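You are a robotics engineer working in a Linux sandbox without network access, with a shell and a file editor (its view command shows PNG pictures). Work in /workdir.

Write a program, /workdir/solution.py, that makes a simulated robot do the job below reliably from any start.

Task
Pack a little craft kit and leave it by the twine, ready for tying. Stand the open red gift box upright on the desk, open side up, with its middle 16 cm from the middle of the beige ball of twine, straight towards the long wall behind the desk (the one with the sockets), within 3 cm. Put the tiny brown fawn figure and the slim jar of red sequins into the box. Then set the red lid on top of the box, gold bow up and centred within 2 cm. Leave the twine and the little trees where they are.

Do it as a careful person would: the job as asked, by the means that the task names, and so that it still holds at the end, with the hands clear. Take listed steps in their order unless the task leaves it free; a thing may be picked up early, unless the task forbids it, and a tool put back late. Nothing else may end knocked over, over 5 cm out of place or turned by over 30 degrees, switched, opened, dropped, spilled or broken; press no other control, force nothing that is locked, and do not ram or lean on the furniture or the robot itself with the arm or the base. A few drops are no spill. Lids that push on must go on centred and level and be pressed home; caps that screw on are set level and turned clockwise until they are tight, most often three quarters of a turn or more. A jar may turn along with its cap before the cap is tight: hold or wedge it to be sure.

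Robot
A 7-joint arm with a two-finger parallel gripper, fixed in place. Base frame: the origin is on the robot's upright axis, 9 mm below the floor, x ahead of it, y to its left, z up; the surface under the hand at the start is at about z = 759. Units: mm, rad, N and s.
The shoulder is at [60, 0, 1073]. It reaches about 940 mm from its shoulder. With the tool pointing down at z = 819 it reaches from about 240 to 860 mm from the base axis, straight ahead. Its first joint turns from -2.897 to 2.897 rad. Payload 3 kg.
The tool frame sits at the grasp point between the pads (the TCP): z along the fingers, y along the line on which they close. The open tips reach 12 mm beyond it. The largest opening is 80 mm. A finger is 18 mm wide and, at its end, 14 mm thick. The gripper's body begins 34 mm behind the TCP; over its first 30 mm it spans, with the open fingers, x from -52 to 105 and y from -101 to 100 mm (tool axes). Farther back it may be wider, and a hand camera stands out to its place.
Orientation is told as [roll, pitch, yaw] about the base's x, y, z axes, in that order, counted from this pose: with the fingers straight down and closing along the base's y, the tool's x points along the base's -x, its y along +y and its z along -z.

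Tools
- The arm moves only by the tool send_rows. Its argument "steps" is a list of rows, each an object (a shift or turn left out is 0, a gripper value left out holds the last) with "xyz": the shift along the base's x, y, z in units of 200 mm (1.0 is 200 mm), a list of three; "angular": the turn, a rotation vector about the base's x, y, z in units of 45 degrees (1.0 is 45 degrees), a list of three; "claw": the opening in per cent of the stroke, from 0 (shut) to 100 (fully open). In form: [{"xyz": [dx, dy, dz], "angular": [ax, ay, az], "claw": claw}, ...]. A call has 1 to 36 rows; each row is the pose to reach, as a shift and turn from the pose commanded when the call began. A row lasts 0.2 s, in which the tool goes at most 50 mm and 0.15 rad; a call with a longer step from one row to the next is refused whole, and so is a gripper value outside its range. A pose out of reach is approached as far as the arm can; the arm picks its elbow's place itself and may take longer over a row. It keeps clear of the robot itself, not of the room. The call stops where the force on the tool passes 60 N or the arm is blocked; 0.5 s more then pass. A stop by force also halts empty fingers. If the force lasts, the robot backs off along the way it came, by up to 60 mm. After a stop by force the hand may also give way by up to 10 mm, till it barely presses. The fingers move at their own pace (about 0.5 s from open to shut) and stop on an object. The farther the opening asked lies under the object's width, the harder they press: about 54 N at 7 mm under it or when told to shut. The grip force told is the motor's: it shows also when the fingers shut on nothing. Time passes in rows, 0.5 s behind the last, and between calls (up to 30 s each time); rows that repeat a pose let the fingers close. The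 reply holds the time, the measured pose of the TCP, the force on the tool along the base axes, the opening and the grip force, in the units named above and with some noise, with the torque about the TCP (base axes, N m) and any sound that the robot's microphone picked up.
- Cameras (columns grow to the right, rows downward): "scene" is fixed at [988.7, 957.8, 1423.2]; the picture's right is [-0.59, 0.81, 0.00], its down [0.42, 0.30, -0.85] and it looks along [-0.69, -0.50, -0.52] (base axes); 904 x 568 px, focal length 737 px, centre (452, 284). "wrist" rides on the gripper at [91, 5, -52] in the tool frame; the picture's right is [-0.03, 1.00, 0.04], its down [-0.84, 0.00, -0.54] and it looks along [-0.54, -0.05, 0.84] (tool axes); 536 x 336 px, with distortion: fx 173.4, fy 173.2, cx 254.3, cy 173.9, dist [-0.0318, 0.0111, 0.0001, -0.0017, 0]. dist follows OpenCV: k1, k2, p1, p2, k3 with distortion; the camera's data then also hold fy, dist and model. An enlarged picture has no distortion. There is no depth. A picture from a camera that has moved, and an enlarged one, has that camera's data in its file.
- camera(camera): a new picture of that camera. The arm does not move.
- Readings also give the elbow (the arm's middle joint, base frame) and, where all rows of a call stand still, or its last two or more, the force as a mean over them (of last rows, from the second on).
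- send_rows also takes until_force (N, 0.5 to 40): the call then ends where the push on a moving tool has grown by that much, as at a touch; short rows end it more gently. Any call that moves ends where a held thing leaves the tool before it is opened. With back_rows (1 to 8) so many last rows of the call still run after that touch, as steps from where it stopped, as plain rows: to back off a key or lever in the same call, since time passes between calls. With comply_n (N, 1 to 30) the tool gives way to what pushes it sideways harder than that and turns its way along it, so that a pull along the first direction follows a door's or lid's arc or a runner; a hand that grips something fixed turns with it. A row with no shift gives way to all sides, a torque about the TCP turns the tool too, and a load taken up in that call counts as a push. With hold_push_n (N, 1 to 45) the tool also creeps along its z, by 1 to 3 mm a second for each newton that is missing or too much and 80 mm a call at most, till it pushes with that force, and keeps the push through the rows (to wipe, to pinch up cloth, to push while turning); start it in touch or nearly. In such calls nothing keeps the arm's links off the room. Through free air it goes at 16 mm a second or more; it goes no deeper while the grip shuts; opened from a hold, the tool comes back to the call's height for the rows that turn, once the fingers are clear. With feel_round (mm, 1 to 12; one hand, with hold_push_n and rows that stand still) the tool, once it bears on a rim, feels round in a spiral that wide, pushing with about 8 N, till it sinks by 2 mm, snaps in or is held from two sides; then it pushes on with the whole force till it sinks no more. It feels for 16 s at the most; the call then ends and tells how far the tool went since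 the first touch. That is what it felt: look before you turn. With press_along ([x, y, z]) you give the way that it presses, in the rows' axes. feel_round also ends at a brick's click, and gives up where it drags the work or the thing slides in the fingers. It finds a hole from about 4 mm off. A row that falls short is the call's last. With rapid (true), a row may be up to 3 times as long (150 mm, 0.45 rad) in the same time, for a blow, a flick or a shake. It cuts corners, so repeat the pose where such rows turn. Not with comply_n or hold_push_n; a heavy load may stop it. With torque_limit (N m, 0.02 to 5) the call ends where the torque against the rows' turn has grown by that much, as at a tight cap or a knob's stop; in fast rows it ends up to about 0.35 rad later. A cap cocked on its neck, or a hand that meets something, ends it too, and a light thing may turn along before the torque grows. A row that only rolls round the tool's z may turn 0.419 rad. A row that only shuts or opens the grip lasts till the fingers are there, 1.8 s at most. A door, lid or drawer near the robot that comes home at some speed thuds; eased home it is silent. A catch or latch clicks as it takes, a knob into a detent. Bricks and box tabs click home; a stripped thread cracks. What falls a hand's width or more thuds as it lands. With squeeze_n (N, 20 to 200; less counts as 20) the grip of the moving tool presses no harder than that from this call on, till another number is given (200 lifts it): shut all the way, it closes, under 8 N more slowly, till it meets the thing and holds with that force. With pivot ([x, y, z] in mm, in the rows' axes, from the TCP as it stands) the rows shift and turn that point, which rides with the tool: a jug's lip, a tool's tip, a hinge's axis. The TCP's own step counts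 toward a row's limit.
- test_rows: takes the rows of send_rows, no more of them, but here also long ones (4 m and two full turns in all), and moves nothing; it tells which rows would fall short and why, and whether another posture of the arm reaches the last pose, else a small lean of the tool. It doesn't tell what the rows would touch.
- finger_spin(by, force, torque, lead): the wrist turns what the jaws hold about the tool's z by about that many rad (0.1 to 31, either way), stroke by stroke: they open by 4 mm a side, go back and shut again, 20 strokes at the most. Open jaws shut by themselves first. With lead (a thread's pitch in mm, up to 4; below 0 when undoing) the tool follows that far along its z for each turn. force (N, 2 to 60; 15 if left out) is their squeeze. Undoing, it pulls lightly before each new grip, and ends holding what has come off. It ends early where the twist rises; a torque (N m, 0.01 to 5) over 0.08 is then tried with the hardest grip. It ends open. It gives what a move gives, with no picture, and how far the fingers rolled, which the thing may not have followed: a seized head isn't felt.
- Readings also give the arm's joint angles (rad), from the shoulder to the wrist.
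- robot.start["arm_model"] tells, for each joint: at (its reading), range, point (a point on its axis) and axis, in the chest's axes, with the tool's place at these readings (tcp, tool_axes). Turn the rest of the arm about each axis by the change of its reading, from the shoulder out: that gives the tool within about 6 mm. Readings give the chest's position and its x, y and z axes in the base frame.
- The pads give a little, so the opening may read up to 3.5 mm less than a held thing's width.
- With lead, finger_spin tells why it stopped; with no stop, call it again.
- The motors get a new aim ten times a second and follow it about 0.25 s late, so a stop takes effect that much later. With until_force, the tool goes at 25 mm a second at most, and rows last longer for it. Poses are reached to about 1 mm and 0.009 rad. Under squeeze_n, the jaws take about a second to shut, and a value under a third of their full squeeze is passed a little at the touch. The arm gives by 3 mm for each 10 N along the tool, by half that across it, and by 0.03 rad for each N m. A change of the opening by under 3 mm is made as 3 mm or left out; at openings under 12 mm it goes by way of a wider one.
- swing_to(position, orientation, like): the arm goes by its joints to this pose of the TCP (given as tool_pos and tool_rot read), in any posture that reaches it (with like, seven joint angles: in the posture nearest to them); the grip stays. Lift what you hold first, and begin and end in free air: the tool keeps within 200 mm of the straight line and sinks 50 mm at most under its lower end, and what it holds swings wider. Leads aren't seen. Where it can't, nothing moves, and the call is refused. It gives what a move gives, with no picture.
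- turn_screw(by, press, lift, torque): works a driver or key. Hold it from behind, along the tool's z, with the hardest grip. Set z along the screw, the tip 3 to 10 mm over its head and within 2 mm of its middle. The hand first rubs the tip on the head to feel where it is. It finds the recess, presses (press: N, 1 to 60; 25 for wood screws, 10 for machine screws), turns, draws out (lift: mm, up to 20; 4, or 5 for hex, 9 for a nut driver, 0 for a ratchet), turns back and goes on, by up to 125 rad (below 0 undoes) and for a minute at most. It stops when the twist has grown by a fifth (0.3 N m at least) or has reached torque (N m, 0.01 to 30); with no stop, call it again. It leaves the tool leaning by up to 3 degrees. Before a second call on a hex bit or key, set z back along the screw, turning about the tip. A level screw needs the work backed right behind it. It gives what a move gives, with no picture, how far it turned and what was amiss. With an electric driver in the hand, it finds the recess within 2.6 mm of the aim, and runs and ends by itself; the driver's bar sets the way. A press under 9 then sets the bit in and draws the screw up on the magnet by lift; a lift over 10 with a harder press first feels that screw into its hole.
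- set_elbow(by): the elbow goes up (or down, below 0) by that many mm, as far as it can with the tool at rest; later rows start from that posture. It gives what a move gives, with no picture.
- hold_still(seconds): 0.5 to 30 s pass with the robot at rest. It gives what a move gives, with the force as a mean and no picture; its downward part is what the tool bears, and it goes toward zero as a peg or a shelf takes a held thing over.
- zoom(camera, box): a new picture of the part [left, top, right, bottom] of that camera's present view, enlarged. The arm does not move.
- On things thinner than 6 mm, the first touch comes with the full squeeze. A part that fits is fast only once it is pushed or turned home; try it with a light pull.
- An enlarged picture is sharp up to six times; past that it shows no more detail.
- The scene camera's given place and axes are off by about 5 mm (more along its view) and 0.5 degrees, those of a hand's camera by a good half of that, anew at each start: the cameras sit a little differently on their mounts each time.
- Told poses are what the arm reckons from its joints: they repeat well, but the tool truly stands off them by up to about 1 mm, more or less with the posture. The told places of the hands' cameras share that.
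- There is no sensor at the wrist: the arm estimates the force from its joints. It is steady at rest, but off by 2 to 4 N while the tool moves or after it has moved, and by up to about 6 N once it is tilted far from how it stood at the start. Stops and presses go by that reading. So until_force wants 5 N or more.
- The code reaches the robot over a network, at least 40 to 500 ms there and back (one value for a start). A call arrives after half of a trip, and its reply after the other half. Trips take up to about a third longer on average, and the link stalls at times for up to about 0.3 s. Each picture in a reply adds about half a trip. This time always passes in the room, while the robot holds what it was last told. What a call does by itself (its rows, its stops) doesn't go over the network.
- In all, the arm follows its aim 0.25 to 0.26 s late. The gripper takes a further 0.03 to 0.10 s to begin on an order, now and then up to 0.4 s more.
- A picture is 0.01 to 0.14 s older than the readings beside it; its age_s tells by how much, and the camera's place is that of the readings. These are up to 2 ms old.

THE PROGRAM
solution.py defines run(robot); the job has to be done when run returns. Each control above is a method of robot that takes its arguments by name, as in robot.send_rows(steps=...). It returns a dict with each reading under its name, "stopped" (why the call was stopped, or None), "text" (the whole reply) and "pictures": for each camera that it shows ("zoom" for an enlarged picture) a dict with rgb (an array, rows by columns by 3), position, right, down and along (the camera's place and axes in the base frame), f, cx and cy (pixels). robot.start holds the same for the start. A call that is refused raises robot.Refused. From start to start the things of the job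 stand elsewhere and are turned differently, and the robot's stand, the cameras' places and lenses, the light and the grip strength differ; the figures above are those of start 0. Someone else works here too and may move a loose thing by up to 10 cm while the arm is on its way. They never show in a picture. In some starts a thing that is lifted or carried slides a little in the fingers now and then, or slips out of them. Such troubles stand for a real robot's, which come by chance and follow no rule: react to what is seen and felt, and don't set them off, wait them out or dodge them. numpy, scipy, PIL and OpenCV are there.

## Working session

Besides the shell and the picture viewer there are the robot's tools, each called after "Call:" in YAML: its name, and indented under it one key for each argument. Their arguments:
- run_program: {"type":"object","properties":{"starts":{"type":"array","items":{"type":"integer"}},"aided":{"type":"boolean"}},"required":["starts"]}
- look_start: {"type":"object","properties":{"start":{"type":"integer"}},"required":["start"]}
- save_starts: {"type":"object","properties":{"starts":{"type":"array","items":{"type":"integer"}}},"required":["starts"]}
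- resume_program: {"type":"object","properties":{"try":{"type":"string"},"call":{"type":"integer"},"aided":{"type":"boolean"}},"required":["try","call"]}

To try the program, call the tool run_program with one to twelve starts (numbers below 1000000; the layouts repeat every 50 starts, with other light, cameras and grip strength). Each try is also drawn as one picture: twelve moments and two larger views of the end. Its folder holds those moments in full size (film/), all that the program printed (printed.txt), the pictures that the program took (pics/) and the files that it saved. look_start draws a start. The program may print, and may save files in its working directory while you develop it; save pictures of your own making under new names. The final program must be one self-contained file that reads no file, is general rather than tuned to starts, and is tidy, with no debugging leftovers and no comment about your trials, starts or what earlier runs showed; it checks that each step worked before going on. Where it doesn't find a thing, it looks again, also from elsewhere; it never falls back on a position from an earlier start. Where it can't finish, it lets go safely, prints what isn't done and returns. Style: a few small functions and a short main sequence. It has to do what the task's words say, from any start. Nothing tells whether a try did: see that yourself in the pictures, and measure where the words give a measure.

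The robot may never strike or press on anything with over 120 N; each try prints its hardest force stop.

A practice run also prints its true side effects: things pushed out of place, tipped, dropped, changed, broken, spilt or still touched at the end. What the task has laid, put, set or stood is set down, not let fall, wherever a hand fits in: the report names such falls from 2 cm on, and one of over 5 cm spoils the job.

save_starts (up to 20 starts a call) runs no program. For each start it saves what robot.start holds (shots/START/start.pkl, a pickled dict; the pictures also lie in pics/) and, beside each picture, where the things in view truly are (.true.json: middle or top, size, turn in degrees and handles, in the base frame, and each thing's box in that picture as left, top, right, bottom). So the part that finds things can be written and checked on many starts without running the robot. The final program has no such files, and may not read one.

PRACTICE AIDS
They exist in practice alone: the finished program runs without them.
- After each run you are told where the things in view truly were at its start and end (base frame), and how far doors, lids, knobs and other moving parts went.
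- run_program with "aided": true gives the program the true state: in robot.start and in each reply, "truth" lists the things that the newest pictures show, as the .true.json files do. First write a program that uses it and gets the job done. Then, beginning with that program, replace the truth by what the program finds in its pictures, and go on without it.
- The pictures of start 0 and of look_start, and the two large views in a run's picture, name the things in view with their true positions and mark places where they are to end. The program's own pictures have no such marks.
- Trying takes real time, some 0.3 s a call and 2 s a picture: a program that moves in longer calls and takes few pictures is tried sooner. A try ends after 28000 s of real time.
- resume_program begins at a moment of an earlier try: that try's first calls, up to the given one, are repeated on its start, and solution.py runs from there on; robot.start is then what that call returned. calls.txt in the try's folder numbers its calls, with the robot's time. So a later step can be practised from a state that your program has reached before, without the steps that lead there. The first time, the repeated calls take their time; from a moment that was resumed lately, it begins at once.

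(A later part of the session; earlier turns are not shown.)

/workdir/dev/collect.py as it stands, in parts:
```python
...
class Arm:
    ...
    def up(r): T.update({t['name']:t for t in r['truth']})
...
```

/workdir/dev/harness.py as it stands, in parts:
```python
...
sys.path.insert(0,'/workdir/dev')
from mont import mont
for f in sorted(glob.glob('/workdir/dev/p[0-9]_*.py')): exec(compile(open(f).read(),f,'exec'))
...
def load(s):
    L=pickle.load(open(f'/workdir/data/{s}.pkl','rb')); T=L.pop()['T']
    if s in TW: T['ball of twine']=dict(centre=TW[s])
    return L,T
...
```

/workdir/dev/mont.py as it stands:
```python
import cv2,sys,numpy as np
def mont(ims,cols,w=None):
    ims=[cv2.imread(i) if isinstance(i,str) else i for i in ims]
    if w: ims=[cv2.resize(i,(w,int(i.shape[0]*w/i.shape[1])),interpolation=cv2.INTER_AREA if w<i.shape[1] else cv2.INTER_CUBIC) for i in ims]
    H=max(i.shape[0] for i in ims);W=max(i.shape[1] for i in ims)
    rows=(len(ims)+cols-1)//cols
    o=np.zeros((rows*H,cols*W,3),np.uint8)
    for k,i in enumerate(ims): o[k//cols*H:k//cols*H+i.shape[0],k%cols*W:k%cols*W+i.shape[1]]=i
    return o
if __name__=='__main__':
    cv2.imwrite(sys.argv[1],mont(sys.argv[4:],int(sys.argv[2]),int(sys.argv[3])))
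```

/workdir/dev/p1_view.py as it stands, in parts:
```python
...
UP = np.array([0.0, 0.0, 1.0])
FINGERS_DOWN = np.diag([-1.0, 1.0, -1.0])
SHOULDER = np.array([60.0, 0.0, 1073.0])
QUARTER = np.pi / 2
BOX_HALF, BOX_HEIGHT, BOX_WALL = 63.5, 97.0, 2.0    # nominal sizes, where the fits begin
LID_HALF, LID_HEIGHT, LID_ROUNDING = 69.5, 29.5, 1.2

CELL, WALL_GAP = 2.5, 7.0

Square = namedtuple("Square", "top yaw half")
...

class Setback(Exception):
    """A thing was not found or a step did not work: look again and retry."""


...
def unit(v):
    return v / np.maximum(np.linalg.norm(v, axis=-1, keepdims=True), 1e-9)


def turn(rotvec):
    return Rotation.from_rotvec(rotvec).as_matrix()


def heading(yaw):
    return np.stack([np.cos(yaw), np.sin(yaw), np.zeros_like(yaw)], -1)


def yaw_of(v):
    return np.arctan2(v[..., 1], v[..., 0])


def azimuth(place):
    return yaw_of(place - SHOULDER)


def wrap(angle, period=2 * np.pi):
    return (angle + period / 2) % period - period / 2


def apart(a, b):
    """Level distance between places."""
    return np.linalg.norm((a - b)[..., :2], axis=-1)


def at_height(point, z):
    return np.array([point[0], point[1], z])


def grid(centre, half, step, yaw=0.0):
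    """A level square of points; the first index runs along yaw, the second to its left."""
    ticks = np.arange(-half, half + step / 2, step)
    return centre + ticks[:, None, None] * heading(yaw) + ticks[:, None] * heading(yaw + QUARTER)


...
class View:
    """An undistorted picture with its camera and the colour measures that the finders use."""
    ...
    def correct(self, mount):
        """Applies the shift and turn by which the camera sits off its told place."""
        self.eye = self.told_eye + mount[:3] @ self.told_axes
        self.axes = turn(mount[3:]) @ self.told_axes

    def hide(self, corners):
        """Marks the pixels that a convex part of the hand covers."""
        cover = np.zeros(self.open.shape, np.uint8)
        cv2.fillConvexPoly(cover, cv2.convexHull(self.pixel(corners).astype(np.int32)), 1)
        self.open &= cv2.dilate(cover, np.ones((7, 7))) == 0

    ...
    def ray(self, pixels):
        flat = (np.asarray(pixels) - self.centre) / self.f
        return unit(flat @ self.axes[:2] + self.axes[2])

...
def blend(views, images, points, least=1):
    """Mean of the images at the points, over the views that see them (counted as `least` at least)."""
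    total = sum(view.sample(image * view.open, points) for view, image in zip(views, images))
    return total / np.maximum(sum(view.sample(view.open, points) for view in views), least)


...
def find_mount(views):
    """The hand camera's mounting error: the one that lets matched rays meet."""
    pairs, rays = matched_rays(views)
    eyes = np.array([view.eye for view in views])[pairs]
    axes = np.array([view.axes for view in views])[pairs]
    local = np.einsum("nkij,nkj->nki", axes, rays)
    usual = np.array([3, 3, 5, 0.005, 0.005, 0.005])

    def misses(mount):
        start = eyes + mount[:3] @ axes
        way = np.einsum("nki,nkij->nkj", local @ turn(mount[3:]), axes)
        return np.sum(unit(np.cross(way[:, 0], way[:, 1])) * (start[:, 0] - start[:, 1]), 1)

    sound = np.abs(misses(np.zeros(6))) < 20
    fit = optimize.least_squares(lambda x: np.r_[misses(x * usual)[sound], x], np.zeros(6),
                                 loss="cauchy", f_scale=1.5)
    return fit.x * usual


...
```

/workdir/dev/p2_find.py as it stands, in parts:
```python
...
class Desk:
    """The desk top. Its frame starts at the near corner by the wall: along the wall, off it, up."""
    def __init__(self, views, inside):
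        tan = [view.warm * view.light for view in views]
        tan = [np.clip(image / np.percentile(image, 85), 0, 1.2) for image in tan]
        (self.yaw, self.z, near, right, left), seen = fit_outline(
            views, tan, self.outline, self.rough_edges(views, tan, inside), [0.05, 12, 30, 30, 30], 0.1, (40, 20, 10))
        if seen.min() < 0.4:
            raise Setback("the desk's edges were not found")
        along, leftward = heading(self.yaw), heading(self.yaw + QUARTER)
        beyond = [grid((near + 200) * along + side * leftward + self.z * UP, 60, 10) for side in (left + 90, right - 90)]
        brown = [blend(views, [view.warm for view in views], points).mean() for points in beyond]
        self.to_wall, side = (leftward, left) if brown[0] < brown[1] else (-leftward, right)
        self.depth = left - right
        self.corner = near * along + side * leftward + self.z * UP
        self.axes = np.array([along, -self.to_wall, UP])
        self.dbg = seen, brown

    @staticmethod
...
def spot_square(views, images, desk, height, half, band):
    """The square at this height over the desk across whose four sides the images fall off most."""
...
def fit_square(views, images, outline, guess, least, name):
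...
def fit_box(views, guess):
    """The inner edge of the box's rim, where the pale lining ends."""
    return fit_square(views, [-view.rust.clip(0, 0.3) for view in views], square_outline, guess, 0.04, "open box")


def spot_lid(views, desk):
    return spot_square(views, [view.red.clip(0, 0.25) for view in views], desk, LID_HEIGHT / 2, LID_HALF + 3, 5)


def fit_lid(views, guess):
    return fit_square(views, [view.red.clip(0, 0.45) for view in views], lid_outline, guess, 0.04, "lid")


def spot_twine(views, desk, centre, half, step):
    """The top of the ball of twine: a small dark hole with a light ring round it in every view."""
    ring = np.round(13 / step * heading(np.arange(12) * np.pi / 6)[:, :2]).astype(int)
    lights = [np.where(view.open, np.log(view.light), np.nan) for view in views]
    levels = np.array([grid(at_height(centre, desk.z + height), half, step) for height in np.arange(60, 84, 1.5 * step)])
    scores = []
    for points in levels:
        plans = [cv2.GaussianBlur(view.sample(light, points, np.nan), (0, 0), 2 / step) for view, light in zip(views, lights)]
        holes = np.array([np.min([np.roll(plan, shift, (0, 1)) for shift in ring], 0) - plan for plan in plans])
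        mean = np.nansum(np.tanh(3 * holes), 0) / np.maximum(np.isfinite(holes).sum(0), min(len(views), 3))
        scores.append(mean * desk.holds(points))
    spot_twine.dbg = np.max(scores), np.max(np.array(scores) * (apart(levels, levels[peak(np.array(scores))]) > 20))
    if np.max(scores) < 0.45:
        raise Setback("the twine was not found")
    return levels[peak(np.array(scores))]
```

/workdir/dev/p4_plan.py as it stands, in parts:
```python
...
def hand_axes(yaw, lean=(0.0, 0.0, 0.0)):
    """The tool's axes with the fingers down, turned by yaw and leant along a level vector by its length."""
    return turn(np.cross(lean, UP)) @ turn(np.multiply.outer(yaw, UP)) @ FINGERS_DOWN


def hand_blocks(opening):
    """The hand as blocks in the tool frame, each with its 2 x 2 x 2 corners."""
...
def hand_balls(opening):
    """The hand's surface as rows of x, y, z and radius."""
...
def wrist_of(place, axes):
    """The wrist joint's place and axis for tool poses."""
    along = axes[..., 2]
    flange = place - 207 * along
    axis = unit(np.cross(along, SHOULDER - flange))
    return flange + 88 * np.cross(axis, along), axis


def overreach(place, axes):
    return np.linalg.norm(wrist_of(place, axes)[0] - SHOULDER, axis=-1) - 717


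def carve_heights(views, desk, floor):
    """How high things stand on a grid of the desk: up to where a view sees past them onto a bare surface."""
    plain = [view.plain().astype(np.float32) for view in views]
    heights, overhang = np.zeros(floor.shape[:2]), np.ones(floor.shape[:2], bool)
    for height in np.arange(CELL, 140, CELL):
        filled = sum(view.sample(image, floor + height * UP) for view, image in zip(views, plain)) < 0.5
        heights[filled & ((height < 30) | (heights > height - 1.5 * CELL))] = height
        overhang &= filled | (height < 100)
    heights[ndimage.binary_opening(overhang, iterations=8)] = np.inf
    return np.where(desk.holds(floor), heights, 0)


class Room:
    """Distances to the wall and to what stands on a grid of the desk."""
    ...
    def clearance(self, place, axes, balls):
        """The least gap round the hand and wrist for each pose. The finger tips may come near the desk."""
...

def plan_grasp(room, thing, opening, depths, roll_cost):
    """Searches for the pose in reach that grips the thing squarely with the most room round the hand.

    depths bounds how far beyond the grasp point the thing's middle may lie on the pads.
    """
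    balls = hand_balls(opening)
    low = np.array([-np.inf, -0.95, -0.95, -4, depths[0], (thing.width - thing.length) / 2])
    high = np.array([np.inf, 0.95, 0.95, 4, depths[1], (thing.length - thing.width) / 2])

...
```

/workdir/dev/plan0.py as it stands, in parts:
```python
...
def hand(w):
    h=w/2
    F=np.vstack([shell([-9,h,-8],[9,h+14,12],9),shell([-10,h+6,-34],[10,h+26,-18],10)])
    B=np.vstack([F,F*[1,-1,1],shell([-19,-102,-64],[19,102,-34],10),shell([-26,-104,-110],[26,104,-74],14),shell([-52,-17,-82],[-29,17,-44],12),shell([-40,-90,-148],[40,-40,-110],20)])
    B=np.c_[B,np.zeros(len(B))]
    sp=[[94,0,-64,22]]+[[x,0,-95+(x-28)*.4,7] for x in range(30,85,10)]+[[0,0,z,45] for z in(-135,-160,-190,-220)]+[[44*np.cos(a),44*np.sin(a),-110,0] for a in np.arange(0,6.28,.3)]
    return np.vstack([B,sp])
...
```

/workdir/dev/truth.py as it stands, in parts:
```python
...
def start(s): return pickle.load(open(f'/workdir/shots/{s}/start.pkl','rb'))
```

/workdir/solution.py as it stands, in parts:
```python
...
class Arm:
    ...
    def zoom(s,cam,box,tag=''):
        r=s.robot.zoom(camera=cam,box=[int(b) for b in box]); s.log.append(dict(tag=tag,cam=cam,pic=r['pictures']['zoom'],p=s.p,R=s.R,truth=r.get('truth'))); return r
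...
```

```bash
cd /workdir/dev; python3 - <<'E'
s=open('p2_find.py').read()
s=s.replace('''        brown = [blend(views, [view.warm for view in views], points).mean() for points in beyond]
        self.to_wall, side = (leftward, left) if brown[0] < brown[1] else (-leftward, right)
''','''        pale = [blend(views, [np.log(view.light) - 10 * view.warm for view in views], points).mean() for points in beyond]
        self.to_wall, side = (leftward, left) if pale[0] > pale[1] else (-leftward, right)
''').replace('        self.dbg = seen, brown\n','')
s=s.replace('''    return spot_square(views, [view.red.clip(0, 0.25) for view in views], desk, LID_HEIGHT / 2, LID_HALF + 3, 5)
''','''    lid = spot_square(views, [view.red.clip(0, 0.25) for view in views], desk, LID_HEIGHT / 2, LID_HALF + 3, 5)
    return Square(at_height(lid.top, desk.z + LID_HEIGHT), lid.yaw, LID_HALF)
''')
s=s.replace('''def spot_twine''','''def bow_yaw(views, lid):
    """The line of the bow's loops, which lie nearly across the flat ribbon."""
    yaws = lid.yaw + QUARTER * np.arange(4)
    spokes = lid.top + heading(yaws)[:, None] * np.linspace(55, 66, 8)[:, None]
    red = blend(views, [view.red for view in views], spokes).mean(1)
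    return yaws[np.argmax(red[:2] + red[2:])] + BOW_TURN


def spot_twine''')
open('p2_find.py','w').write(s)
s=open('p1_view.py').read()
s=s.replace('CELL, WALL_GAP = 2.5, 7.0\n','''BOW_TURN = 0.11
CELL, WALL_GAP = 2.5, 7.0
ROUGH_DESK_Z = 759.0
TWINE_TO_BOX = 160.0
''')
s=s.replace("view.eye for view in views])[pairs]","view.told_eye for view in views])[pairs]")
open('p1_view.py','w').write(s)
s=open('p4_plan.py').read()
s=s.replace('''def overreach(place, axes):
    return np.linalg.norm(wrist_of(place, axes)[0] - SHOULDER, axis=-1) - 717
''','''def overreach(place, axes):
    """By how much tool poses would overstretch the arm or overturn its last joint."""
    wrist, axis = wrist_of(place, axes)
    twist = np.arctan2(-np.sum(axis * axes[..., 0], -1), np.sum(axis * axes[..., 1], -1))
    stretch = np.linalg.norm(wrist - SHOULDER, axis=-1) - 717
    return np.maximum(stretch, 0) + 100 * np.maximum(np.abs(wrap(twist - np.pi / 4)) - 2.7, 0)
''')
s=s.replace('''    heights[ndimage.binary_opening''','''    heights = ndimage.grey_closing(heights, 3)
    heights[ndimage.binary_opening''')
i=s.index('def plan_grasp')
s=s[:i]+'''def search(merit, middle, spread, limit):
    """The parameters of highest merit: random draws, of which the best are refined."""
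    random = np.random.default_rng(0)
    low, high = np.subtract(middle, limit), np.add(middle, limit)
    choices = random.normal(middle, np.divide(limit, 2), (4000, len(middle))).clip(low, high)
    best = choices[np.argsort(-merit(choices))[:24]]
    for scale in np.geomspace(1, 0.08, 14):
        near = random.normal(best, np.multiply(spread, scale), (30, *best.shape)).clip(low, high)
        choices = np.concatenate([best[None], near])
        best = choices[merit(np.concatenate(choices)).reshape(-1, 24).argmax(0), np.arange(24)]
    return best[[merit(best).argmax()]]


def plan_grasp(room, thing, opening, depth, roll_cost):
    """The pose in reach that grips the thing squarely, about `depth` beyond the grasp point, with room round the hand."""
    balls = hand_balls(opening)

    def poses(choices):
        yaw, lean_x, lean_y, aside, beyond, along = choices.T
        axes = hand_axes(yaw, np.c_[lean_x, lean_y, 0 * yaw])
        held = thing.middle + np.outer(along, heading(thing.yaw))
        return held - np.einsum("nij,nj->ni", axes, np.c_[aside, 0 * yaw, beyond]), axes

    def merit(choices):
        place, axes = poses(choices)
        gap = room.clearance(place, axes, balls)
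        off = np.einsum("ni,nij->nj", thing.middle - place, axes) - [0, 0, depth]
        askew = (axes[..., 1] @ heading(thing.yaw)) ** 2 * (thing.length - thing.width)
        return (np.minimum(gap, 5) + 0.4 * np.minimum(gap, 12) - 3 * overreach(place, axes) - off ** 2 @ [0.06, 0.3, 0.06]
                - 0.25 * askew - roll_cost * axes[:, 2, 1] ** 2 - 8 * (1 + axes[:, 2, 2]))

    place, axes = poses(search(merit, [0, 0, 0, 0, depth, 0], [0.25, 0.15, 0.15, 3, 3, 3],
                               [7, 0.9, 0.9, 4, 4, (thing.length - thing.width) / 2]))
    gap = room.clearance(place, axes, balls)[0] - 3 * overreach(place, axes)[0]
    log("grasp gap %.1f" % gap, "mid", ((thing.middle - place[0]) @ axes[0]).round(), "lean %.0f roll %.2f along %.2f" % (np.degrees(np.arccos(-axes[0, 2, 2])), axes[0, 2, 1], abs(axes[0, :, 1] @ heading(thing.yaw))))
    return Grasp(place[0], axes[0], opening, gap)


def plan_release(room, box, opening, held, axes, keep_upright):
    """The pose that brings a held thing, at `held` in the tool frame, lowest into the box.

    A thing that is kept upright goes near a side, to leave room for the next.
    """
    balls = hand_balls(opening)

    def poses(choices):
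        yaw, lean_x, lean_y, x, y, z = choices.T
        turned = turn(np.outer(yaw, UP)) @ axes if keep_upright else hand_axes(yaw, np.c_[lean_x, lean_y, 0 * yaw])
        return box.top + np.c_[x, y, z] @ turn(-box.yaw * UP) - turned @ held, turned

    def merit(choices):
        place, turned = poses(choices)
        aside = np.linalg.norm(choices[:, 3:5], axis=1) * keep_upright
        comfort = -turned[..., 0] @ heading(azimuth(box.top))
        return (4 * np.minimum(room.clearance(place, turned, balls), 3) - 3 * overreach(place, turned)
                - choices[:, 5] + 0.2 * aside + comfort)

    lowest = -26 if keep_upright else -70
    best = search(merit, [0, 0, 0, 0, 0, lowest / 2], [0.25, 0.1, 0.1, 10, 10, 5], [7, 0.5, 0.5, 38, 38, -lowest / 2])
    place, turned = poses(best)
    log("release", best[0].round(2), room.clearance(place, turned, balls).round(1))
    return place[0], turned[0]
'''
open('p4_plan.py','w').write(s)
s=open('p1_view.py').read()
s=s.replace('''

class Setback''','''Grasp = namedtuple("Grasp", "place axes opening gap")


class Setback''',1)
open('p1_view.py','w').write(s)
E
cat > p5_arm.py <<'E'


# ---------------------------------------------------------------- the arm

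class Arm:
    """The robot and its last readings."""

    def __init__(self, robot):
        self.robot, self.mount = robot, np.zeros(6)
        self.note(robot.start)
        self.lens = View(robot.start["pictures"]["wrist"])
        self.eye, self.sight = (self.lens.eye - self.place) @ self.axes, self.lens.axes @ self.axes

    def note(self, reply):
        self.place, self.width = np.array(reply["tool_pos"], float), reply["gripper_width"]
        self.axes = Rotation.from_euler("xyz", reply["tool_rot"]).as_matrix() @ FINGERS_DOWN
        return reply["stopped"]

    def twist_to(self, axes):
        return Rotation.from_matrix(axes @ self.axes.T).as_rotvec()

    def line(self, place, axes, step, **options):
        shift, twist = place - self.place, np.zeros(3) if axes is None else self.twist_to(axes)
        count = int(min(max(np.linalg.norm(shift) / step, np.linalg.norm(twist) / 0.1) + 1, 36))
        rows = [dict(xyz=(share * shift / 200).tolist(), angular=(share * twist / (np.pi / 4)).tolist())
                for share in np.arange(1, count + 1) / count]
        return self.note(self.robot.send_rows(steps=rows, **options))

    def move(self, place, axes=None, step=30):
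        """Goes straight to a pose through free air."""
        if self.line(place, axes, step) or np.linalg.norm(place - self.place) > 25:
            raise Setback("the arm did not get where it should")

    def feel(self, place, axes=None, step=5, force=6):
        """Goes slowly towards a pose until something is touched; tells how far short it stopped."""
        stopped = self.line(place, axes, step, until_force=force)
        log("  feel", bool(stopped), (self.place - place).round(1))
        return np.linalg.norm(place - self.place)

    def swing(self, place, axes):
        """Goes to a pose by the joints, with the elbow up and the wrist unwound."""
        last_joint = wrap(azimuth(place) - yaw_of(-axes[:, 0]) + np.pi / 4) - np.pi / 4
        if self.note(self.robot.swing_to(position=place.tolist(),
                                         orientation=Rotation.from_matrix(axes @ FINGERS_DOWN).as_euler("xyz").tolist(),
                                         like=[float(azimuth(place)), 0, 0, 1.6, 0, 1, float(last_joint)])):
            raise Setback("the arm was stopped on its way")

    def grip(self, width, squeeze=20):
        """Opens or shuts the fingers; tells their opening after that."""
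        self.note(self.robot.send_rows(steps=[dict(claw=float(width / 0.8))] * 2, squeeze_n=squeeze))
        log("  grip", width, self.width)
        return self.width

    def view(self, target=None, half=None):
        """The hand camera's whole view, or the part within `half` of a target."""
        size = np.array(self.lens.open.shape[::-1])
        middle = margin = size / 2
        if target is not None:
            local = self.sight @ ((target - self.place) @ self.axes - self.eye)
            margin = size * min(half * self.lens.f / max(local[2], 1) / size[1], 0.5)
            middle = np.clip(self.lens.centre + self.lens.f * local[:2] / max(local[2], 1), margin, size - margin)
        box = np.r_[middle - margin, middle + margin].astype(int).tolist()
        view = View(self.robot.zoom(camera="wrist", box=box)["pictures"]["zoom"])
        view.correct(self.mount)
        for block in hand_blocks(self.width)[:7]:
            view.hide(self.place + block.reshape(-1, 3) @ self.axes.T)
        return view
E
cat > p6_job.py <<'E'


# ---------------------------------------------------------------- looking round

class Bench:
    """The arm at the desk, and what has been seen there."""

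    LOOKOUTS = [(30, 420), (200, 420), (370, 300), (260, 95), (150, 70), (30, 70), (30, 245), (200, 245)]

    def __init__(self, robot):
        self.arm = Arm(robot)
        self.desk = self.box = self.lid = self.twine = None
        self.packed = {}
        self.taken_from = None

    def survey(self):
        """Finds the desk and measures how the hand camera sits."""
        scene = View(self.arm.robot.camera(camera="scene")["pictures"]["scene"])
        rays = scene.ray(np.argwhere(scene.red > np.percentile(scene.red, 99))[:, ::-1])
        red = np.median(scene.eye + rays * (ROUGH_DESK_Z + 30 - scene.eye[2]) / rays[:, 2:], 0) - 30 * UP
        self.arm.grip(80)
        views = self.overview(azimuth(red) + np.array([-0.6, -0.15, 0.3, 0.75]))
        self.desk = Desk(views, red)
        middle = self.desk.place(150, 350, 340)
        self.arm.swing(middle, hand_axes(azimuth(middle) + QUARTER))
        views.append(self.arm.view())
        self.close_views = self.scan(self.LOOKOUTS)
        self.arm.mount = find_mount(views + self.close_views)
        for view in views + self.close_views:
            view.correct(self.arm.mount)
        self.desk, self.wide_views = Desk(views + self.close_views, red), views
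        log("mount", self.arm.mount.round(3), "desk", self.desk.z.round(1), np.degrees(self.desk.yaw).round(1))

    def overview(self, azimuths):
        views = []
        for yaw in azimuths:
            self.travel(at_height(SHOULDER + 400 * heading(yaw), ROUGH_DESK_Z + 460), hand_axes(yaw))
            views.append(self.arm.view())
        return views

    def in_the_open(self, place):
        """The nearest place where the hand can turn freely."""
        return place + np.maximum([-np.inf, 230, 230] - self.desk.local(place), 0) @ self.desk.axes

    def travel(self, place, axes):
        """Goes to a pose above the things on the desk; large turns are made well off the wall."""
        arm = self.arm
        if self.desk is None:
            arm.swing(place, axes)
        elif np.linalg.norm(arm.twist_to(axes)) > 0.6:
            if np.linalg.norm(self.in_the_open(arm.place) - arm.place) > 10:
                arm.move(self.in_the_open(arm.place))
            arm.swing(self.in_the_open(place), axes)
        if np.linalg.norm(place - arm.place) > 3 or np.linalg.norm(arm.twist_to(axes)) > 0.02:
            arm.move(place, axes)

    def look_down(self, lookout):
        """Brings the camera over a place on the desk, looking straight down."""
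        eye = self.desk.place(*lookout, 260)
        axes = hand_axes(azimuth(eye) + 2.9, 0.55 * heading(azimuth(eye)))
        self.travel(eye - axes @ self.arm.eye, axes)

    def scan(self, lookouts):
        views = []
        for lookout in lookouts:
            self.look_down(lookout)
            views += [self.arm.view(), self.arm.view(self.desk.place(*lookout), 125)]
        return views

    def inspect(self, place, half):
        """Enlarged views of a place from the three nearest lookouts."""
        views = []
        for lookout in sorted(self.LOOKOUTS, key=lambda lookout: apart(self.desk.place(*lookout), place))[2::-1]:
            self.look_down(lookout)
            views.append(self.arm.view(place, half))
        return views

    def face(self, place, half):
        """Two views of a place in the open, from the left and from the right."""
        views = []
        for side in (60, -60):
            self.travel(at_height(place, self.desk.z + 250) + side * heading(azimuth(place) + QUARTER),
                        hand_axes(azimuth(place)))
            views.append(self.arm.view(place, half))
        return views

    def find(self, last, spot, measure):
        """Measures a thing where it was last seen; if it is not there, looks over the desk for it."""
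        try:
            return measure(spot(self.wide_views, self.desk) if last is None else last)
        except Setback as e:
            log("refind", e)
            return measure(spot(self.overview(azimuth(self.desk.place(250, self.desk.depth * 0.65)) + np.array([-0.45, 0, 0.45])), self.desk))

    def find_box(self):
        self.box = self.find(self.box, spot_box, lambda box: fit_box(self.face(box.top, 115), box))
        log("box", self.box.top.round(1), np.degrees(self.box.yaw).round(1))
        return self.box

    def find_lid(self):
        def measure(guess):
            views = self.face(guess.top, 120)
            lid = fit_lid(views, guess)
            return lid._replace(yaw=bow_yaw(views, lid) - BOW_TURN)

        self.lid = self.find(self.lid, spot_lid, measure)
        log("lid", self.lid.top.round(1), np.degrees(self.lid.yaw).round(1))
        return self.lid

    def find_goal(self):
        """Where the top of the box belongs."""
        desk = self.desk
        self.twine = self.find(self.twine, lambda views, _: spot_twine(views, desk, desk.place(300, desk.depth / 2), 480, 2.5),
                               lambda twine: spot_twine(self.face(twine, 70), desk, twine, 40, 1))
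        log("twine", self.twine.round(1))
        return at_height(self.twine + TWINE_TO_BOX * desk.to_wall, desk.z + BOX_HEIGHT)

    def find_small(self, spot, name):
        """Finds the jar or the fawn in the latest scan, else in a new one, and measures it from close by."""
        desk = self.desk
        for fresh in (False, True):
            if fresh:
                self.close_views = self.scan(self.LOOKOUTS)
            rough, thing = spot(self.close_views, desk, grid(desk.place(250, 300), 420, 2))
            views = self.inspect(at_height(thing.middle, (thing.middle[2] + desk.z) / 2), 2.2 * thing.length)
            contrast, thing = spot(views, desk, grid(at_height(thing.middle, desk.z), 40, 0.7))
            log(name, "%.2f %.2f" % (rough, contrast), thing.middle.round(1), desk.local(thing.middle).round(), np.degrees(thing.yaw).round())
            if contrast > 0.3:
                return thing
        raise Setback(f"the {name} was not found")

    def known_heights(self, floor):
        """The heights of the box's walls, the twine and the packed things on a grid of the desk."""
        across = np.abs((floor - self.box.top) @ turn(self.box.yaw * UP))[..., :2].max(-1) - self.box.half
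        heights = [BOX_HEIGHT * (np.abs(across - 1) < 3), 78 * (apart(floor, self.twine) < 42)]
        heights += [(middle[2] + 12 - self.desk.z) * (apart(floor, middle) < 24) for middle in self.packed.values()]
        return np.max(heights, 0)

    def room_round(self, thing):
        floor = grid(at_height(thing.middle, self.desk.z), 200, CELL)
        heights = carve_heights(self.wide_views + self.close_views, self.desk, floor)
        heights[apart(floor, thing.middle) < thing.length / 2 + 7] = 0
        return Room(self.desk, floor, np.maximum(heights, self.known_heights(floor)))


# ---------------------------------------------------------------- the steps

def carry_box(bench, box, goal):
    """Takes the box by a wall, carries it low past the twine and sets it down square to the desk."""
    arm, desk = bench.arm, bench.desk
    twist = wrap(desk.yaw - box.yaw, QUARTER)
    normal = max(heading(box.yaw + QUARTER * np.arange(4)),
                 key=lambda normal: min(apart(box.top + 85 * normal, bench.twine), 90) - normal @ heading(azimuth(box.top)))
    yaw = azimuth(box.top) + wrap(yaw_of(normal) + QUARTER - azimuth(box.top) - 0.7, np.pi) + 0.7
    wall = (box.half + 1) * normal - 22 * UP
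    bench.travel(box.top + wall + 60 * UP, hand_axes(yaw))
    arm.grip(26)
    if arm.feel(box.top + wall) > 8 or not 1.2 < arm.grip(0, 25) < 8:
        raise Setback("the fingers missed the box's wall")
    bench.taken_from = arm.place, arm.axes
    abreast = box.top + (goal - box.top) @ desk.to_wall * desk.to_wall
    lift = 40 if (box.top - bench.twine) @ desk.to_wall > 0 and desk.local(box.top)[1] > desk.local(goal)[1] - 20 else 95
    for middle, turned in ((box.top, 0), (abreast, 0), (goal, twist)):
        arm.move(middle + turn(turned * UP) @ wall + lift * UP, hand_axes(yaw + turned), 20)
        if arm.width < 1:
            raise Setback("the box slipped out of the fingers")
    arm.feel(arm.place - (lift + 5) * UP)
    let_go(bench, 20)


def let_go(bench, opening):
    """Opens the fingers and rises clear of everything."""
    arm = bench.arm
    arm.grip(opening)
    bench.taken_from = None
    arm.move(at_height(arm.place, max(bench.desk.z + 180, arm.place[2])), step=20)
    arm.grip(80)


def place_box(bench):
    goal = bench.find_goal()
    if apart(bench.find_box().top, goal) > 12:
        carry_box(bench, bench.box, goal)
        if apart(bench.find_box().top, goal) > 12:
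            raise Setback("the box is not at its place")


def take(bench, grasp, widths, name):
    arm = bench.arm
    if grasp.gap < -1:
        raise Setback(f"the hand has no room to take the {name}")
    above = grasp.place + 135 * UP
    bench.travel(bench.in_the_open(above), grasp.axes)
    arm.grip(grasp.opening)
    arm.move(above + 20 * UP - 25 * bench.desk.to_wall)
    arm.feel(above, grasp.axes)
    arm.feel(grasp.place + 20 * UP, grasp.axes)
    if arm.feel(grasp.place, grasp.axes) > 5 or not widths[0] < arm.grip(0) < widths[1]:
        raise Setback(f"the fingers missed the {name}")
    bench.taken_from = arm.place, arm.axes
    arm.move(above, step=12)
    arm.move(bench.in_the_open(above), step=20)


def pack(bench, name, thing, grasp, widths, keep_upright):
    arm = bench.arm
    take(bench, grasp, widths, name)
    if arm.width < widths[0]:
        raise Setback(f"the {name} slipped out of the fingers")
    held = (thing.middle - grasp.place) @ grasp.axes
    box, opening = bench.find_box(), arm.width + 12
    floor = grid(at_height(box.top, bench.desk.z), 200, CELL)
    room = Room(bench.desk, floor, bench.known_heights(floor))
    place, axes = plan_release(room, box, opening, held, grasp.axes, keep_upright)
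    bench.travel(place + 125 * UP, axes)
    if arm.width < widths[0]:
        raise Setback(f"the {name} slipped out of the fingers")
    if arm.feel(place - 6 * UP, axes) > 20:
        raise Setback(f"the {name} did not go into the box")
    let_go(bench, opening)
    bench.packed[name] = place + axes @ held


def pack_jar(bench):
    jar = bench.find_small(spot_jar, "jar")
    jar = jar._replace(middle=jar.middle - 3 * UP)
    pack(bench, "jar", jar, plan_grasp(bench.room_round(jar), jar, 46, 3, 150), (22, 34), True)


def pack_fawn(bench):
    bench.close_views = bench.scan(bench.LOOKOUTS)
    fawn = bench.find_small(spot_fawn, "fawn")
    pack(bench, "fawn", fawn, plan_grasp(bench.room_round(fawn), fawn, 34, 5, 12), (1.5, 27), False)


def close_box(bench):
    arm = bench.arm
    box, lid = bench.find_box(), bench.find_lid()
    bow = lid.yaw + BOW_TURN
    yaw = azimuth(lid.top) + wrap(bow - azimuth(lid.top) - 0.5, np.pi) + 0.5
    bench.travel(lid.top + 60 * UP, hand_axes(yaw))
    arm.grip(40)
    if not 0.5 < arm.feel(at_height(lid.top, bench.desk.z + LID_HEIGHT + 4)) < 14:
        raise Setback("the fingers missed the lid")
    arm.move(arm.place + 3 * UP)
    if not 12 < arm.grip(0, 30) < 23:
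        raise Setback("the fingers missed the lid's knot")
    bench.taken_from = arm.place, arm.axes
    drop = arm.place[2] - bench.desk.z - LID_HEIGHT
    arm.move(arm.place + 135 * UP, step=15)
    yaw = azimuth(box.top) + wrap(box.yaw + BOW_TURN - azimuth(box.top) - (yaw - azimuth(lid.top)), QUARTER) + yaw - azimuth(lid.top)
    arm.move(box.top + (drop + LID_HEIGHT + 35) * UP, hand_axes(yaw), 20)
    held = fit_lid([arm.view()], Square(arm.place - drop * UP, yaw - BOW_TURN, lid.half))
    log("held", (held.top - arm.place + drop * UP).round(1), np.degrees(held.yaw - yaw + BOW_TURN).round(1), held.half, fit_square.dbg)
    mouth = (at_height(held.top, arm.place[2] - drop - LID_HEIGHT) - arm.place) @ arm.axes
    level = turn(wrap(box.yaw - held.yaw, QUARTER) * UP) @ arm.axes
    corner = heading(yaw - BOW_TURN + np.pi / 4)
    tilted = turn(0.17 * np.cross(UP, corner)) @ level
    for aside, height, axes in ((8, 25, tilted), (8, 5, tilted), (-7, 5, tilted), (-5, 4, tilted), (-5, -3, level), (-5, -32, level)):
        short = arm.feel(box.top + aside * corner + height * UP - axes @ mouth, axes, 3)
    if short > 11:
        raise Setback("the lid did not go on")
    let_go(bench, 40)


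def recover(bench):
    """Puts back what the hand still holds and brings the hand up."""
    arm = bench.arm
    if bench.taken_from and arm.width > 1:
        place, axes = bench.taken_from
        arm.move(at_height(arm.place, max(arm.place[2], place[2] + 140)), step=15)
        bench.travel(place + 140 * UP, axes)
        arm.feel(place, axes)
    if bench.desk:
        let_go(bench, min(arm.width + 14, 80))


STEPS = [("look over the desk", Bench.survey), ("stand the box by the twine", place_box),
         ("put the jar into the box", pack_jar), ("put the fawn into the box", pack_fawn),
         ("set the lid on the box", close_box)]


def run(robot):
    bench = Bench(robot)
    for name, step in STEPS:
        for _ in range(2):
            try:
                step(bench)
                break
            except Setback as setback:
                print(f"Setback: {setback}.")
                recover(bench)
        else:
            print(f"Not done: {name}.")
E
cat > build.py <<'E'
import glob,sys,re
src=''.join(open(f).read() for f in sorted(glob.glob('/workdir/dev/p[0-9]_*.py')))
if 'final' in sys.argv:
    src=''.join(l for l in src.splitlines(True) if not re.match(r'\s*(log\(|\w+\.dbg =)',l))
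else:
    for a in sys.argv[1:]: src+='\n'+open(a).read()
    src+=open('/workdir/dev/tail.py').read()
open('/workdir/solution.py','w').write(src)
E
cat > tail.py <<'E'

import pickle, traceback, builtins
_LOG, _CALLS = [], []
def log(*a): _LOG.append(f"[{len(_CALLS)}] " + " ".join(map(str, a)))
def print(*a): log(*a); builtins.print(*a)
class _Rec:
    def __init__(s, r): s.r = r; s.start = r.start; s.Refused = r.Refused
    def __getattr__(s, n):
        def f(**k):
            if len(_CALLS) > 1500: raise RuntimeError("too many calls")
            try: o = getattr(s.r, n)(**k)
            except s.Refused as e:
                _CALLS.append((n, k, str(e))); raise
            _CALLS.append((n, k, o)); return o
        return f
_run = run
def run(robot):
    try: _run(_Rec(robot))
    except Exception: print(traceback.format_exc()[-700:])
    open("log.txt", "w").write("\n".join(_LOG) + "\n")
    pickle.dump((robot.start, _CALLS), open("log.pkl", "wb"))
E
sed -i 's/^from mont import mont/from mont import mont\nlog=print/' harness.py
python3 build.py; python3 -c "import ast;ast.parse(open('/workdir/solution.py').read())"; wc -l ../solution.py; df -h /workdir | tail -1
```

```text
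924 ../solution.py
/dev/vda        252G  2.4G   79G   3% /
```

Call:
run_program:
  starts: [3]

```text
start 3: the program ran to its end; ended at 60 s after 53 calls; force stops 0; side effects: none; picture: runs/012_start3/film.png
truly, at the start (base frame, mm): gift box middle [499.0, 50.0, 800.0], turned -87.0 degrees; fawn figurine middle [348.0, 546.0, 766.0], turned 11.0 degrees; sequin jar middle [625.0, 571.0, 790.0], turned 14.0 degrees; box lid middle [529.0, -175.0, 778.0], turned -51.0 degrees
truly, at the end (base frame, mm): gift box middle [499.0, 50.0, 800.0], turned -87.0 degrees; sequin jar middle [625.0, 571.0, 790.0], turned 14.0 degrees; box lid middle [529.0, -175.0, 778.0], turned -51.0 degrees; sequin jar cap middle [625.0, 571.0, 825.0], turned 14.0 degrees; frosted bottle-brush tree middle [506.0, 565.0, 802.0], turned 1.0 degrees; mini teal bottle-brush tree middle [547.0, 544.0, 771.0], turned 1.0 degrees; mini teal bottle-brush tree middle [574.0, 548.0, 772.0], turned 1.0 degrees; fir sprig middle [568.0, 495.0, 760.0], turned 1.0 degrees; fir sprig middle [591.0, 503.0, 760.0], turned 1.0 degrees; fir sprig middle [611.0, 500.0, 760.0], turned 1.0 degrees; leaning frosted bottle-brush tree middle [460.0, 552.0, 800.0], turned 1.0 degrees; blue bottle-brush tree middle [577.0, 603.0, 790.0], turned -15.0 degrees; fir sprig middle [586.0, 419.0, 759.0], turned 1.0 degrees; fir sprig middle [558.0, 413.0, 759.0], turned 1.0 degrees; fir sprig middle [613.0, 431.0, 759.0], turned 1.0 degrees; mini gift parcel middle [659.0, 514.0, 762.0], turned 7.0 degrees
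Setback: the arm did not get where it should.
Setback: the arm did not get where it should.
Not done: look over the desk.
ile "solution.py", line 722, in find_goal
    self.twine = self.find(self.twine, lambda views, _: spot_twine(views, desk, desk.place(300, desk.depth / 2), 480, 2.5),
                 ~~~~~~~~~^^^^^^^^^^^^^^^^^^^^^^^^^^^^^^^^^^^^^^^^^^^^^^^^^^^^^^^^^^^^^^^^^^^^^^^^^^^^^^^^^^^^^^^^^^^^^^^^^
                           lambda twine: spot_twine(self.face(twine, 70), desk, twine, 40, 1))
                           ^^^^^^^^^^^^^^^^^^^^^^^^^^^^^^^^^^^^^^^^^^^^^^^^^^^^^^^^^^^^^^^^^^^
  File "solution.py", line 699, in find
    return measure(spot(self.wide_views, self.desk) if last is None else last)
                        ^^^^^^^^^^^^^^^
AttributeError: 'Bench' object has no attribute 'wide_views'
```

```bash
cd /workdir/dev; cat > calls.py <<'E'
import pickle,sys,glob,numpy as np
d=glob.glob(f'/workdir/runs/{sys.argv[1]}')[0]
st,C=pickle.load(open(d+'/log.pkl','rb'))
a,b=(int(sys.argv[2]),int(sys.argv[3])) if len(sys.argv)>2 else (0,9999)
for i,(n,k,o) in enumerate(C,1):
    if not a<=i<=b or n=='zoom': continue
    if isinstance(o,str): print(i,n,o); continue
    print(i,n[:5],len(k.get('steps',[])),(np.array(k['steps'][-1].get('xyz',0))*200).round() if 'steps' in k else '',o.get('tool_pos'),'w',o.get('gripper_width'),'F',o.get('wrist_force'),'q',np.round(o.get('joint angles',0),1).tolist(),(o.get('stopped') or '')[:50])
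E
python3 calls.py 012_start3 1 30
```

```text
1 camer 0  None w None F None q 0 
2 send_ 2 0 [428.0, -160.1, 1100.0] w 79.9 F [0.2, 0.1, 0.1] q [-0.4, -0.5, -0.0, 2.5, -0.0, 1.1, -0.4] 
3 swing 0  [397.8, -214.2, 1218.9] w 79.9 F [-0.5, -0.4, -0.7] q [-1.1, -0.6, 0.4, 2.2, 0.2, 1.5, -0.2] 
5 swing 0  [457.2, -46.1, 1219.2] w 79.9 F [-1.0, 0.3, 0.0] q [-0.6, -0.5, 0.4, 2.2, 0.2, 1.5, -0.2] 
7 swing 0  [437.6, 131.2, 1219.0] w 79.9 F [-0.5, -1.1, 0.9] q [-0.2, -0.5, 0.4, 2.2, 0.2, 1.5, -0.2] 
9 swing 0  [342.4, 282.8, 1219.0] w 79.9 F [-0.6, -1.2, 1.5] q [0.3, -0.6, 0.4, 2.2, 0.2, 1.5, -0.2] 
11 swing 0  [467.7, 330.5, 1078.5] w 79.9 F [-0.3, -1.0, 1.1] q [0.6, -0.1, 0.1, 2.1, 0.0, 1.1, -1.6] 
13 swing 0  [297.2, 244.4, 968.4] w 79.9 F [-0.9, 1.3, -0.9] q [-0.1, -0.5, 0.5, 2.9, -1.9, -0.4, -1.1] 
14 send_ 3 [ -0.   0. -61.] [297.1, 245.6, 907.5] w 79.9 F [0.1, 0.0, 1.9] q [1.0, -0.2, -0.4, 2.8, -2.4, 0.0, -0.7] 
17 send_ 6 [168.  14.  -0.] [465.4, 259.5, 906.9] w 79.9 F [-1.0, 0.8, 0.4] q [0.8, 0.2, -0.3, 2.3, -2.7, -0.2, -0.2] 
20 send_ 7 [167. 123.   0.] [632.4, 382.3, 907.1] w 79.9 F [-1.4, 0.3, 0.8] q [0.9, 0.8, -0.6, 1.4, -2.4, -0.6, -0.2] 
23 send_ 8 [-111.  186.   -0.] [552.8, 512.5, 906.3] w 79.9 F [-1.0, -0.7, -0.5] q [0.9, 0.9, -0.2, 1.2, -2.9, -0.6, 0.1] 
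24 send_ 2 0 [552.6, 512.6, 906.5] w 79.9 F [-0.6, -0.9, -0.3] q [0.9, 0.9, -0.2, 1.2, -2.9, -0.6, 0.1] 
25 send_ 1 [ 0.  0. 12.] [551.5, 511.1, 916.9] w 79.9 F [-0.5, -0.4, 0.6] q [0.9, 0.8, -0.2, 1.2, -2.9, -0.6, 0.1] 
26 send_ 2 0 [551.5, 511.2, 917.0] w 79.9 F [-0.4, -0.4, 0.5] q [0.9, 0.8, -0.2, 1.2, -2.9, -0.6, 0.1] 
27 camer 0  None w None F None q 0 
28 send_ 2 0 [551.5, 511.2, 917.0] w 79.9 F [-0.3, -0.3, 0.6] q [0.9, 0.8, -0.2, 1.2, -2.9, -0.6, 0.1] 
29 send_ 3 [  1. -59.  51.] [554.1, 453.6, 969.2] w 79.9 F [-0.9, 0.7, 0.0] q [0.8, 0.6, -0.2, 1.4, -2.9, -0.6, -0.0] 
30 swing 0  [395.8, -217.8, 1218.9] w 79.9 F [-0.3, -0.7, -0.1] q [-1.1, -0.6, 0.4, 2.2, 0.2, 1.5, -0.2] 
```

```bash
cd /workdir/dev; cat > v.py <<'E'
from harness import *
st=pickle.load(open('../shots/0/start.pkl','rb'))
print([j['range'] for j in st['arm_model']['joints']] if 'joints' in st['arm_model'] else st['arm_model'])
def q(r,z,lean):
    p=np.array([60+r,0,z]); R=hand_axes(0,lean*heading(0.)); zt=R[:,2]; u=R[:,0]
    W=p-207*zt+88*u-SHOULDER; d=np.linalg.norm(W); a,b=np.hypot(316,82.5),np.hypot(384,82.5)
    ang=np.arccos(np.clip((b*b+d*d-a*a)/(2*b*d),-1,1)); slope=-np.arctan2(W[2],W[0])+ang+np.arctan2(82.5,384)
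    el=np.arccos(np.clip((a*a+b*b-d*d)/(2*a*b),-1,1)); q4=np.pi-el+np.arctan2(82.5,384)+np.arctan2(82.5,316)
    return round(np.pi/2-slope-lean,2),round(q4,1)
print(q(400,1219,0))
for z in (780,910):
  for r in (340,400,500,600,700,800,850,885): print(z,r,[tuple(map(float,q(r,z,l))) for l in (-.5,0,.2,.4,.55,.8)])
E
python3 v.py
```

```text
{'at': [0.70459, -0.59743, -0.07837, 2.54102, -0.04747, 1.19695, 0.65764], 'range': [[-2.86234, 2.86234], [-1.72788, 1.72788], [-2.86234, 2.86234], [0.10472, 3.03687], [-2.86234, 2.86234], [-0.57596, 3.12414], [-3.64774, 2.07694]], 'point': [[60.0, 0.0, 0.0], [60.0, 0.0, 0.0], [-75.4, -115.1, 261.3], [-19.4, -76.0, 307.5], [289.8, 157.6, 244.0], [289.8, 157.6, 244.0], [359.5, 211.4, 137.0]], 'axis': [[0.0, 0.0, 1.0], [-0.6477, 0.7619, 0.0], [-0.4285, -0.3643, 0.8268], [-0.5964, 0.8015, 0.044], [0.7371, 0.5686, -0.3652], [-0.6108, 0.7918, -0.0002], [0.0001, -0.0002, -1.0]], 'slides': [False, False, False, False, False, False, False], 'tcp': [359.5, 211.3, 37.0], 'tool_axes': [[-1.0, 0.0006, -0.0001], [0.0006, 1.0, -0.0002], [0.0001, -0.0002, -1.0]]}
(np.float64(1.45), np.float64(2.2))
780 340 [(0.79, 2.5), (0.06, 2.9), (-0.29, 3.0), (-0.68, 3.0), (-0.98, 3.0), (-1.44, 2.9)]
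780 400 [(0.88, 2.3), (0.16, 2.7), (-0.17, 2.8), (-0.53, 2.8), (-0.8, 2.9), (-1.24, 2.8)]
780 500 [(1.06, 2.0), (0.33, 2.4), (0.01, 2.5), (-0.31, 2.6), (-0.56, 2.6), (-0.97, 2.6)]
780 600 [(1.28, 1.5), (0.51, 2.0), (0.2, 2.1), (-0.12, 2.2), (-0.35, 2.3), (-0.73, 2.3)]
780 700 [(1.76, 0.5), (0.73, 1.5), (0.41, 1.7), (0.09, 1.9), (-0.14, 1.9), (-0.5, 1.9)]
780 800 [(1.78, 0.5), (1.17, 0.6), (0.7, 1.1), (0.36, 1.3), (0.12, 1.4), (-0.25, 1.5)]
780 850 [(1.78, 0.5), (1.25, 0.5), (1.01, 0.5), (0.56, 0.9), (0.29, 1.1), (-0.08, 1.2)]
780 885 [(1.78, 0.5), (1.25, 0.5), (1.02, 0.5), (0.77, 0.5), (0.58, 0.5), (0.09, 0.8)]
910 340 [(1.14, 2.6), (0.56, 2.9), (0.28, 3.0), (-0.05, 3.1), (-0.34, 3.2), (-0.94, 3.2)]
910 400 [(1.19, 2.4), (0.56, 2.7), (0.28, 2.8), (-0.05, 3.0), (-0.32, 3.0), (-0.83, 3.1)]
910 500 [(1.31, 2.0), (0.63, 2.4), (0.34, 2.5), (0.02, 2.6), (-0.23, 2.7), (-0.66, 2.8)]
910 600 [(1.49, 1.5), (0.76, 2.0), (0.45, 2.2), (0.14, 2.3), (-0.1, 2.4), (-0.5, 2.4)]
910 700 [(1.94, 0.5), (0.94, 1.6), (0.62, 1.8), (0.3, 1.9), (0.06, 2.0), (-0.32, 2.1)]
910 800 [(1.93, 0.5), (1.3, 0.7), (0.86, 1.2), (0.52, 1.4), (0.27, 1.5), (-0.11, 1.7)]
910 850 [(1.93, 0.5), (1.42, 0.5), (1.19, 0.5), (0.68, 1.1), (0.41, 1.2), (0.02, 1.4)]
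910 885 [(1.93, 0.5), (1.41, 0.5), (1.19, 0.5), (0.95, 0.5), (0.57, 0.9), (0.14, 1.1)]
```

```bash
cd /workdir/dev; cat > ed.py <<'E'
def sub(f,*pairs):
    s=open('/workdir/dev/'+f).read()
    for a,b in zip(pairs[::2],pairs[1::2]):
        assert s.count(a)==1,(s.count(a),a)
        s=s.replace(a,b)
    open('/workdir/dev/'+f,'w').write(s)
def cut(f,start,end,new):
    s=open('/workdir/dev/'+f).read(); i=s.index(start); j=s.index(end,i+1) if end else len(s)
    open('/workdir/dev/'+f,'w').write(s[:i]+new+s[j:])
E
python3 - <<'E'
from ed import *
cut('p4_plan.py','def overreach','def carve_heights','''def overreach(place, axes):
    """By how much tool poses lie beyond the ranges of the elbow, the wrist and the last joint."""
    wrist, axis = wrist_of(place, axes)
    span = np.linalg.norm(wrist - SHOULDER, axis=-1)
    forearm = np.arccos(np.minimum((393 ** 2 + span ** 2 - 327 ** 2) / (2 * 393 * span), 1))
    bend = np.arccos(np.sum(axes[..., 2] * unit(wrist - SHOULDER), -1)) - forearm
    twist = np.arctan2(-np.sum(axis * axes[..., 0], -1), np.sum(axis * axes[..., 1], -1))
    excess = [span - 717, 260 - span, 100 * (-0.2 - bend), 100 * (np.abs(wrap(twist - np.pi / 4)) - 2.65)]
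    return np.maximum(excess, 0).sum(0)


''')
cut('p6_job.py','    def look_down','    def scan','''    def look_down(self, lookout):
        """Brings the camera over a place on the desk; for a far place, the hand is turned round and leant out."""
        eye = self.desk.place(*lookout, 260)
        if apart(eye, SHOULDER) < 520 or lookout[1] > 350:
            self.travel(eye - 50 * UP, hand_axes(azimuth(eye)))
        else:
            axes = hand_axes(azimuth(eye) + 2.9, 0.55 * heading(azimuth(eye)))
            self.travel(eye - axes @ self.arm.eye, axes)

''')
E
cat > v.py <<'E'
from harness import *
p=np.array([660.,0,800])
for y in (-2.3,-1.8,0,1,3.3,3.6): 
    R=hand_axes(y); w,a=wrist_of(p,R); print(y,overreach(p,R),np.arctan2(-a@R[:,0],a@R[:,1]),a)
E
python3 v.py
```

```text
-2.3 43.53981633974482 -2.3 [0. 1. 0.]
-1.8 0.0 -1.8 [0. 1. 0.]
0 0.0 0.0 [0. 1. 0.]
1 0.0 1.0 [0. 1. 0.]
3.3 0.0 -2.983185307179587 [0. 1. 0.]
3.6 16.460183660255232 -2.683185307179586 [0. 1. 0.]
```

```bash
cd /workdir/dev; grep -n "def look_down" -A9 p6_job.py; python3 build.py; python3 -c "import ast;ast.parse(open('/workdir/solution.py').read())"
```

```text
57:    def look_down(self, lookout):
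58-        """Brings the camera over a place on the desk; for a far place, the hand is turned round and leant out."""
59-        eye = self.desk.place(*lookout, 260)
60-        if apart(eye, SHOULDER) < 520 or lookout[1] > 350:
61-            self.travel(eye - 50 * UP, hand_axes(azimuth(eye)))
62-        else:
63-            axes = hand_axes(azimuth(eye) + 2.9, 0.55 * heading(azimuth(eye)))
64-            self.travel(eye - axes @ self.arm.eye, axes)
65-
66-    def scan(self, lookouts):
```

Call:
run_program:
  starts: [3]

```text
start 3: the program ran to its end; ended at 12 s after 13 calls; force stops 0; side effects: none; picture: runs/013_start3/film.png
truly, at the start (base frame, mm): gift box middle [499.0, 50.0, 800.0], turned -87.0 degrees; fawn figurine middle [348.0, 546.0, 766.0], turned 11.0 degrees; sequin jar middle [625.0, 571.0, 790.0], turned 14.0 degrees; box lid middle [529.0, -175.0, 778.0], turned -51.0 degrees
truly, at the end (base frame, mm): gift box middle [499.0, 50.0, 800.0], turned -87.0 degrees; sequin jar middle [625.0, 571.0, 790.0], turned 14.0 degrees; box lid middle [529.0, -175.0, 778.0], turned -51.0 degrees; dark green pom-pom middle [455.0, 327.0, 757.0], turned 1.0 degrees; light green pom-pom middle [457.0, 317.0, 757.0], turned 1.0 degrees; white pom-pom middle [459.0, 301.0, 757.0], turned 1.0 degrees; light green pom-pom middle [445.0, 315.0, 757.0], turned 1.0 degrees; light green pom-pom middle [453.0, 308.0, 757.0], turned 1.0 degrees; neon yellow pom-pom middle [461.0, 291.0, 757.0], turned 1.0 degrees; neon yellow pom-pom middle [450.0, 298.0, 757.0], turned 1.0 degrees; white pom-pom middle [452.0, 288.0, 757.0], turned 1.0 degrees; neon yellow pom-pom middle [434.0, 303.0, 757.0], turned 1.0 degrees; light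 green pom-pom middle [427.0, 309.0, 757.0], turned 1.0 degrees; white pom-pom middle [460.0, 281.0, 757.0], turned 1.0 degrees; neon yellow pom-pom middle [433.0, 294.0, 757.0], turned 1.0 degrees; tinsel pipe cleaner middle [459.0, 376.0, 756.0]
OWN).as_euler("xyz").tolist(),
                                     ^^^^^^^^^^^^^^^^^^^^^^^^^^^^^^^^^^^^^^^^^^^^^^^^^^^^^^^^^^^^^^^^^^^^^^^^^^^^^^^
                                     like=[float(azimuth(place)), 0, 0, 1.6, 0, 1, float(last_joint)])):
                                     ^^^^^^^^^^^^^^^^^^^^^^^^^^^^^^^^^^^^^^^^^^^^^^^^^^^^^^^^^^^^^^^^^
  File "solution.py", line 920, in f
    try: o = getattr(s.r, n)(**k)
             ~~~~~~~~~~~~~~~^^^^^
           ~~~~~~~~~~~~^^
Refused: it found no way there; nothing moved
```

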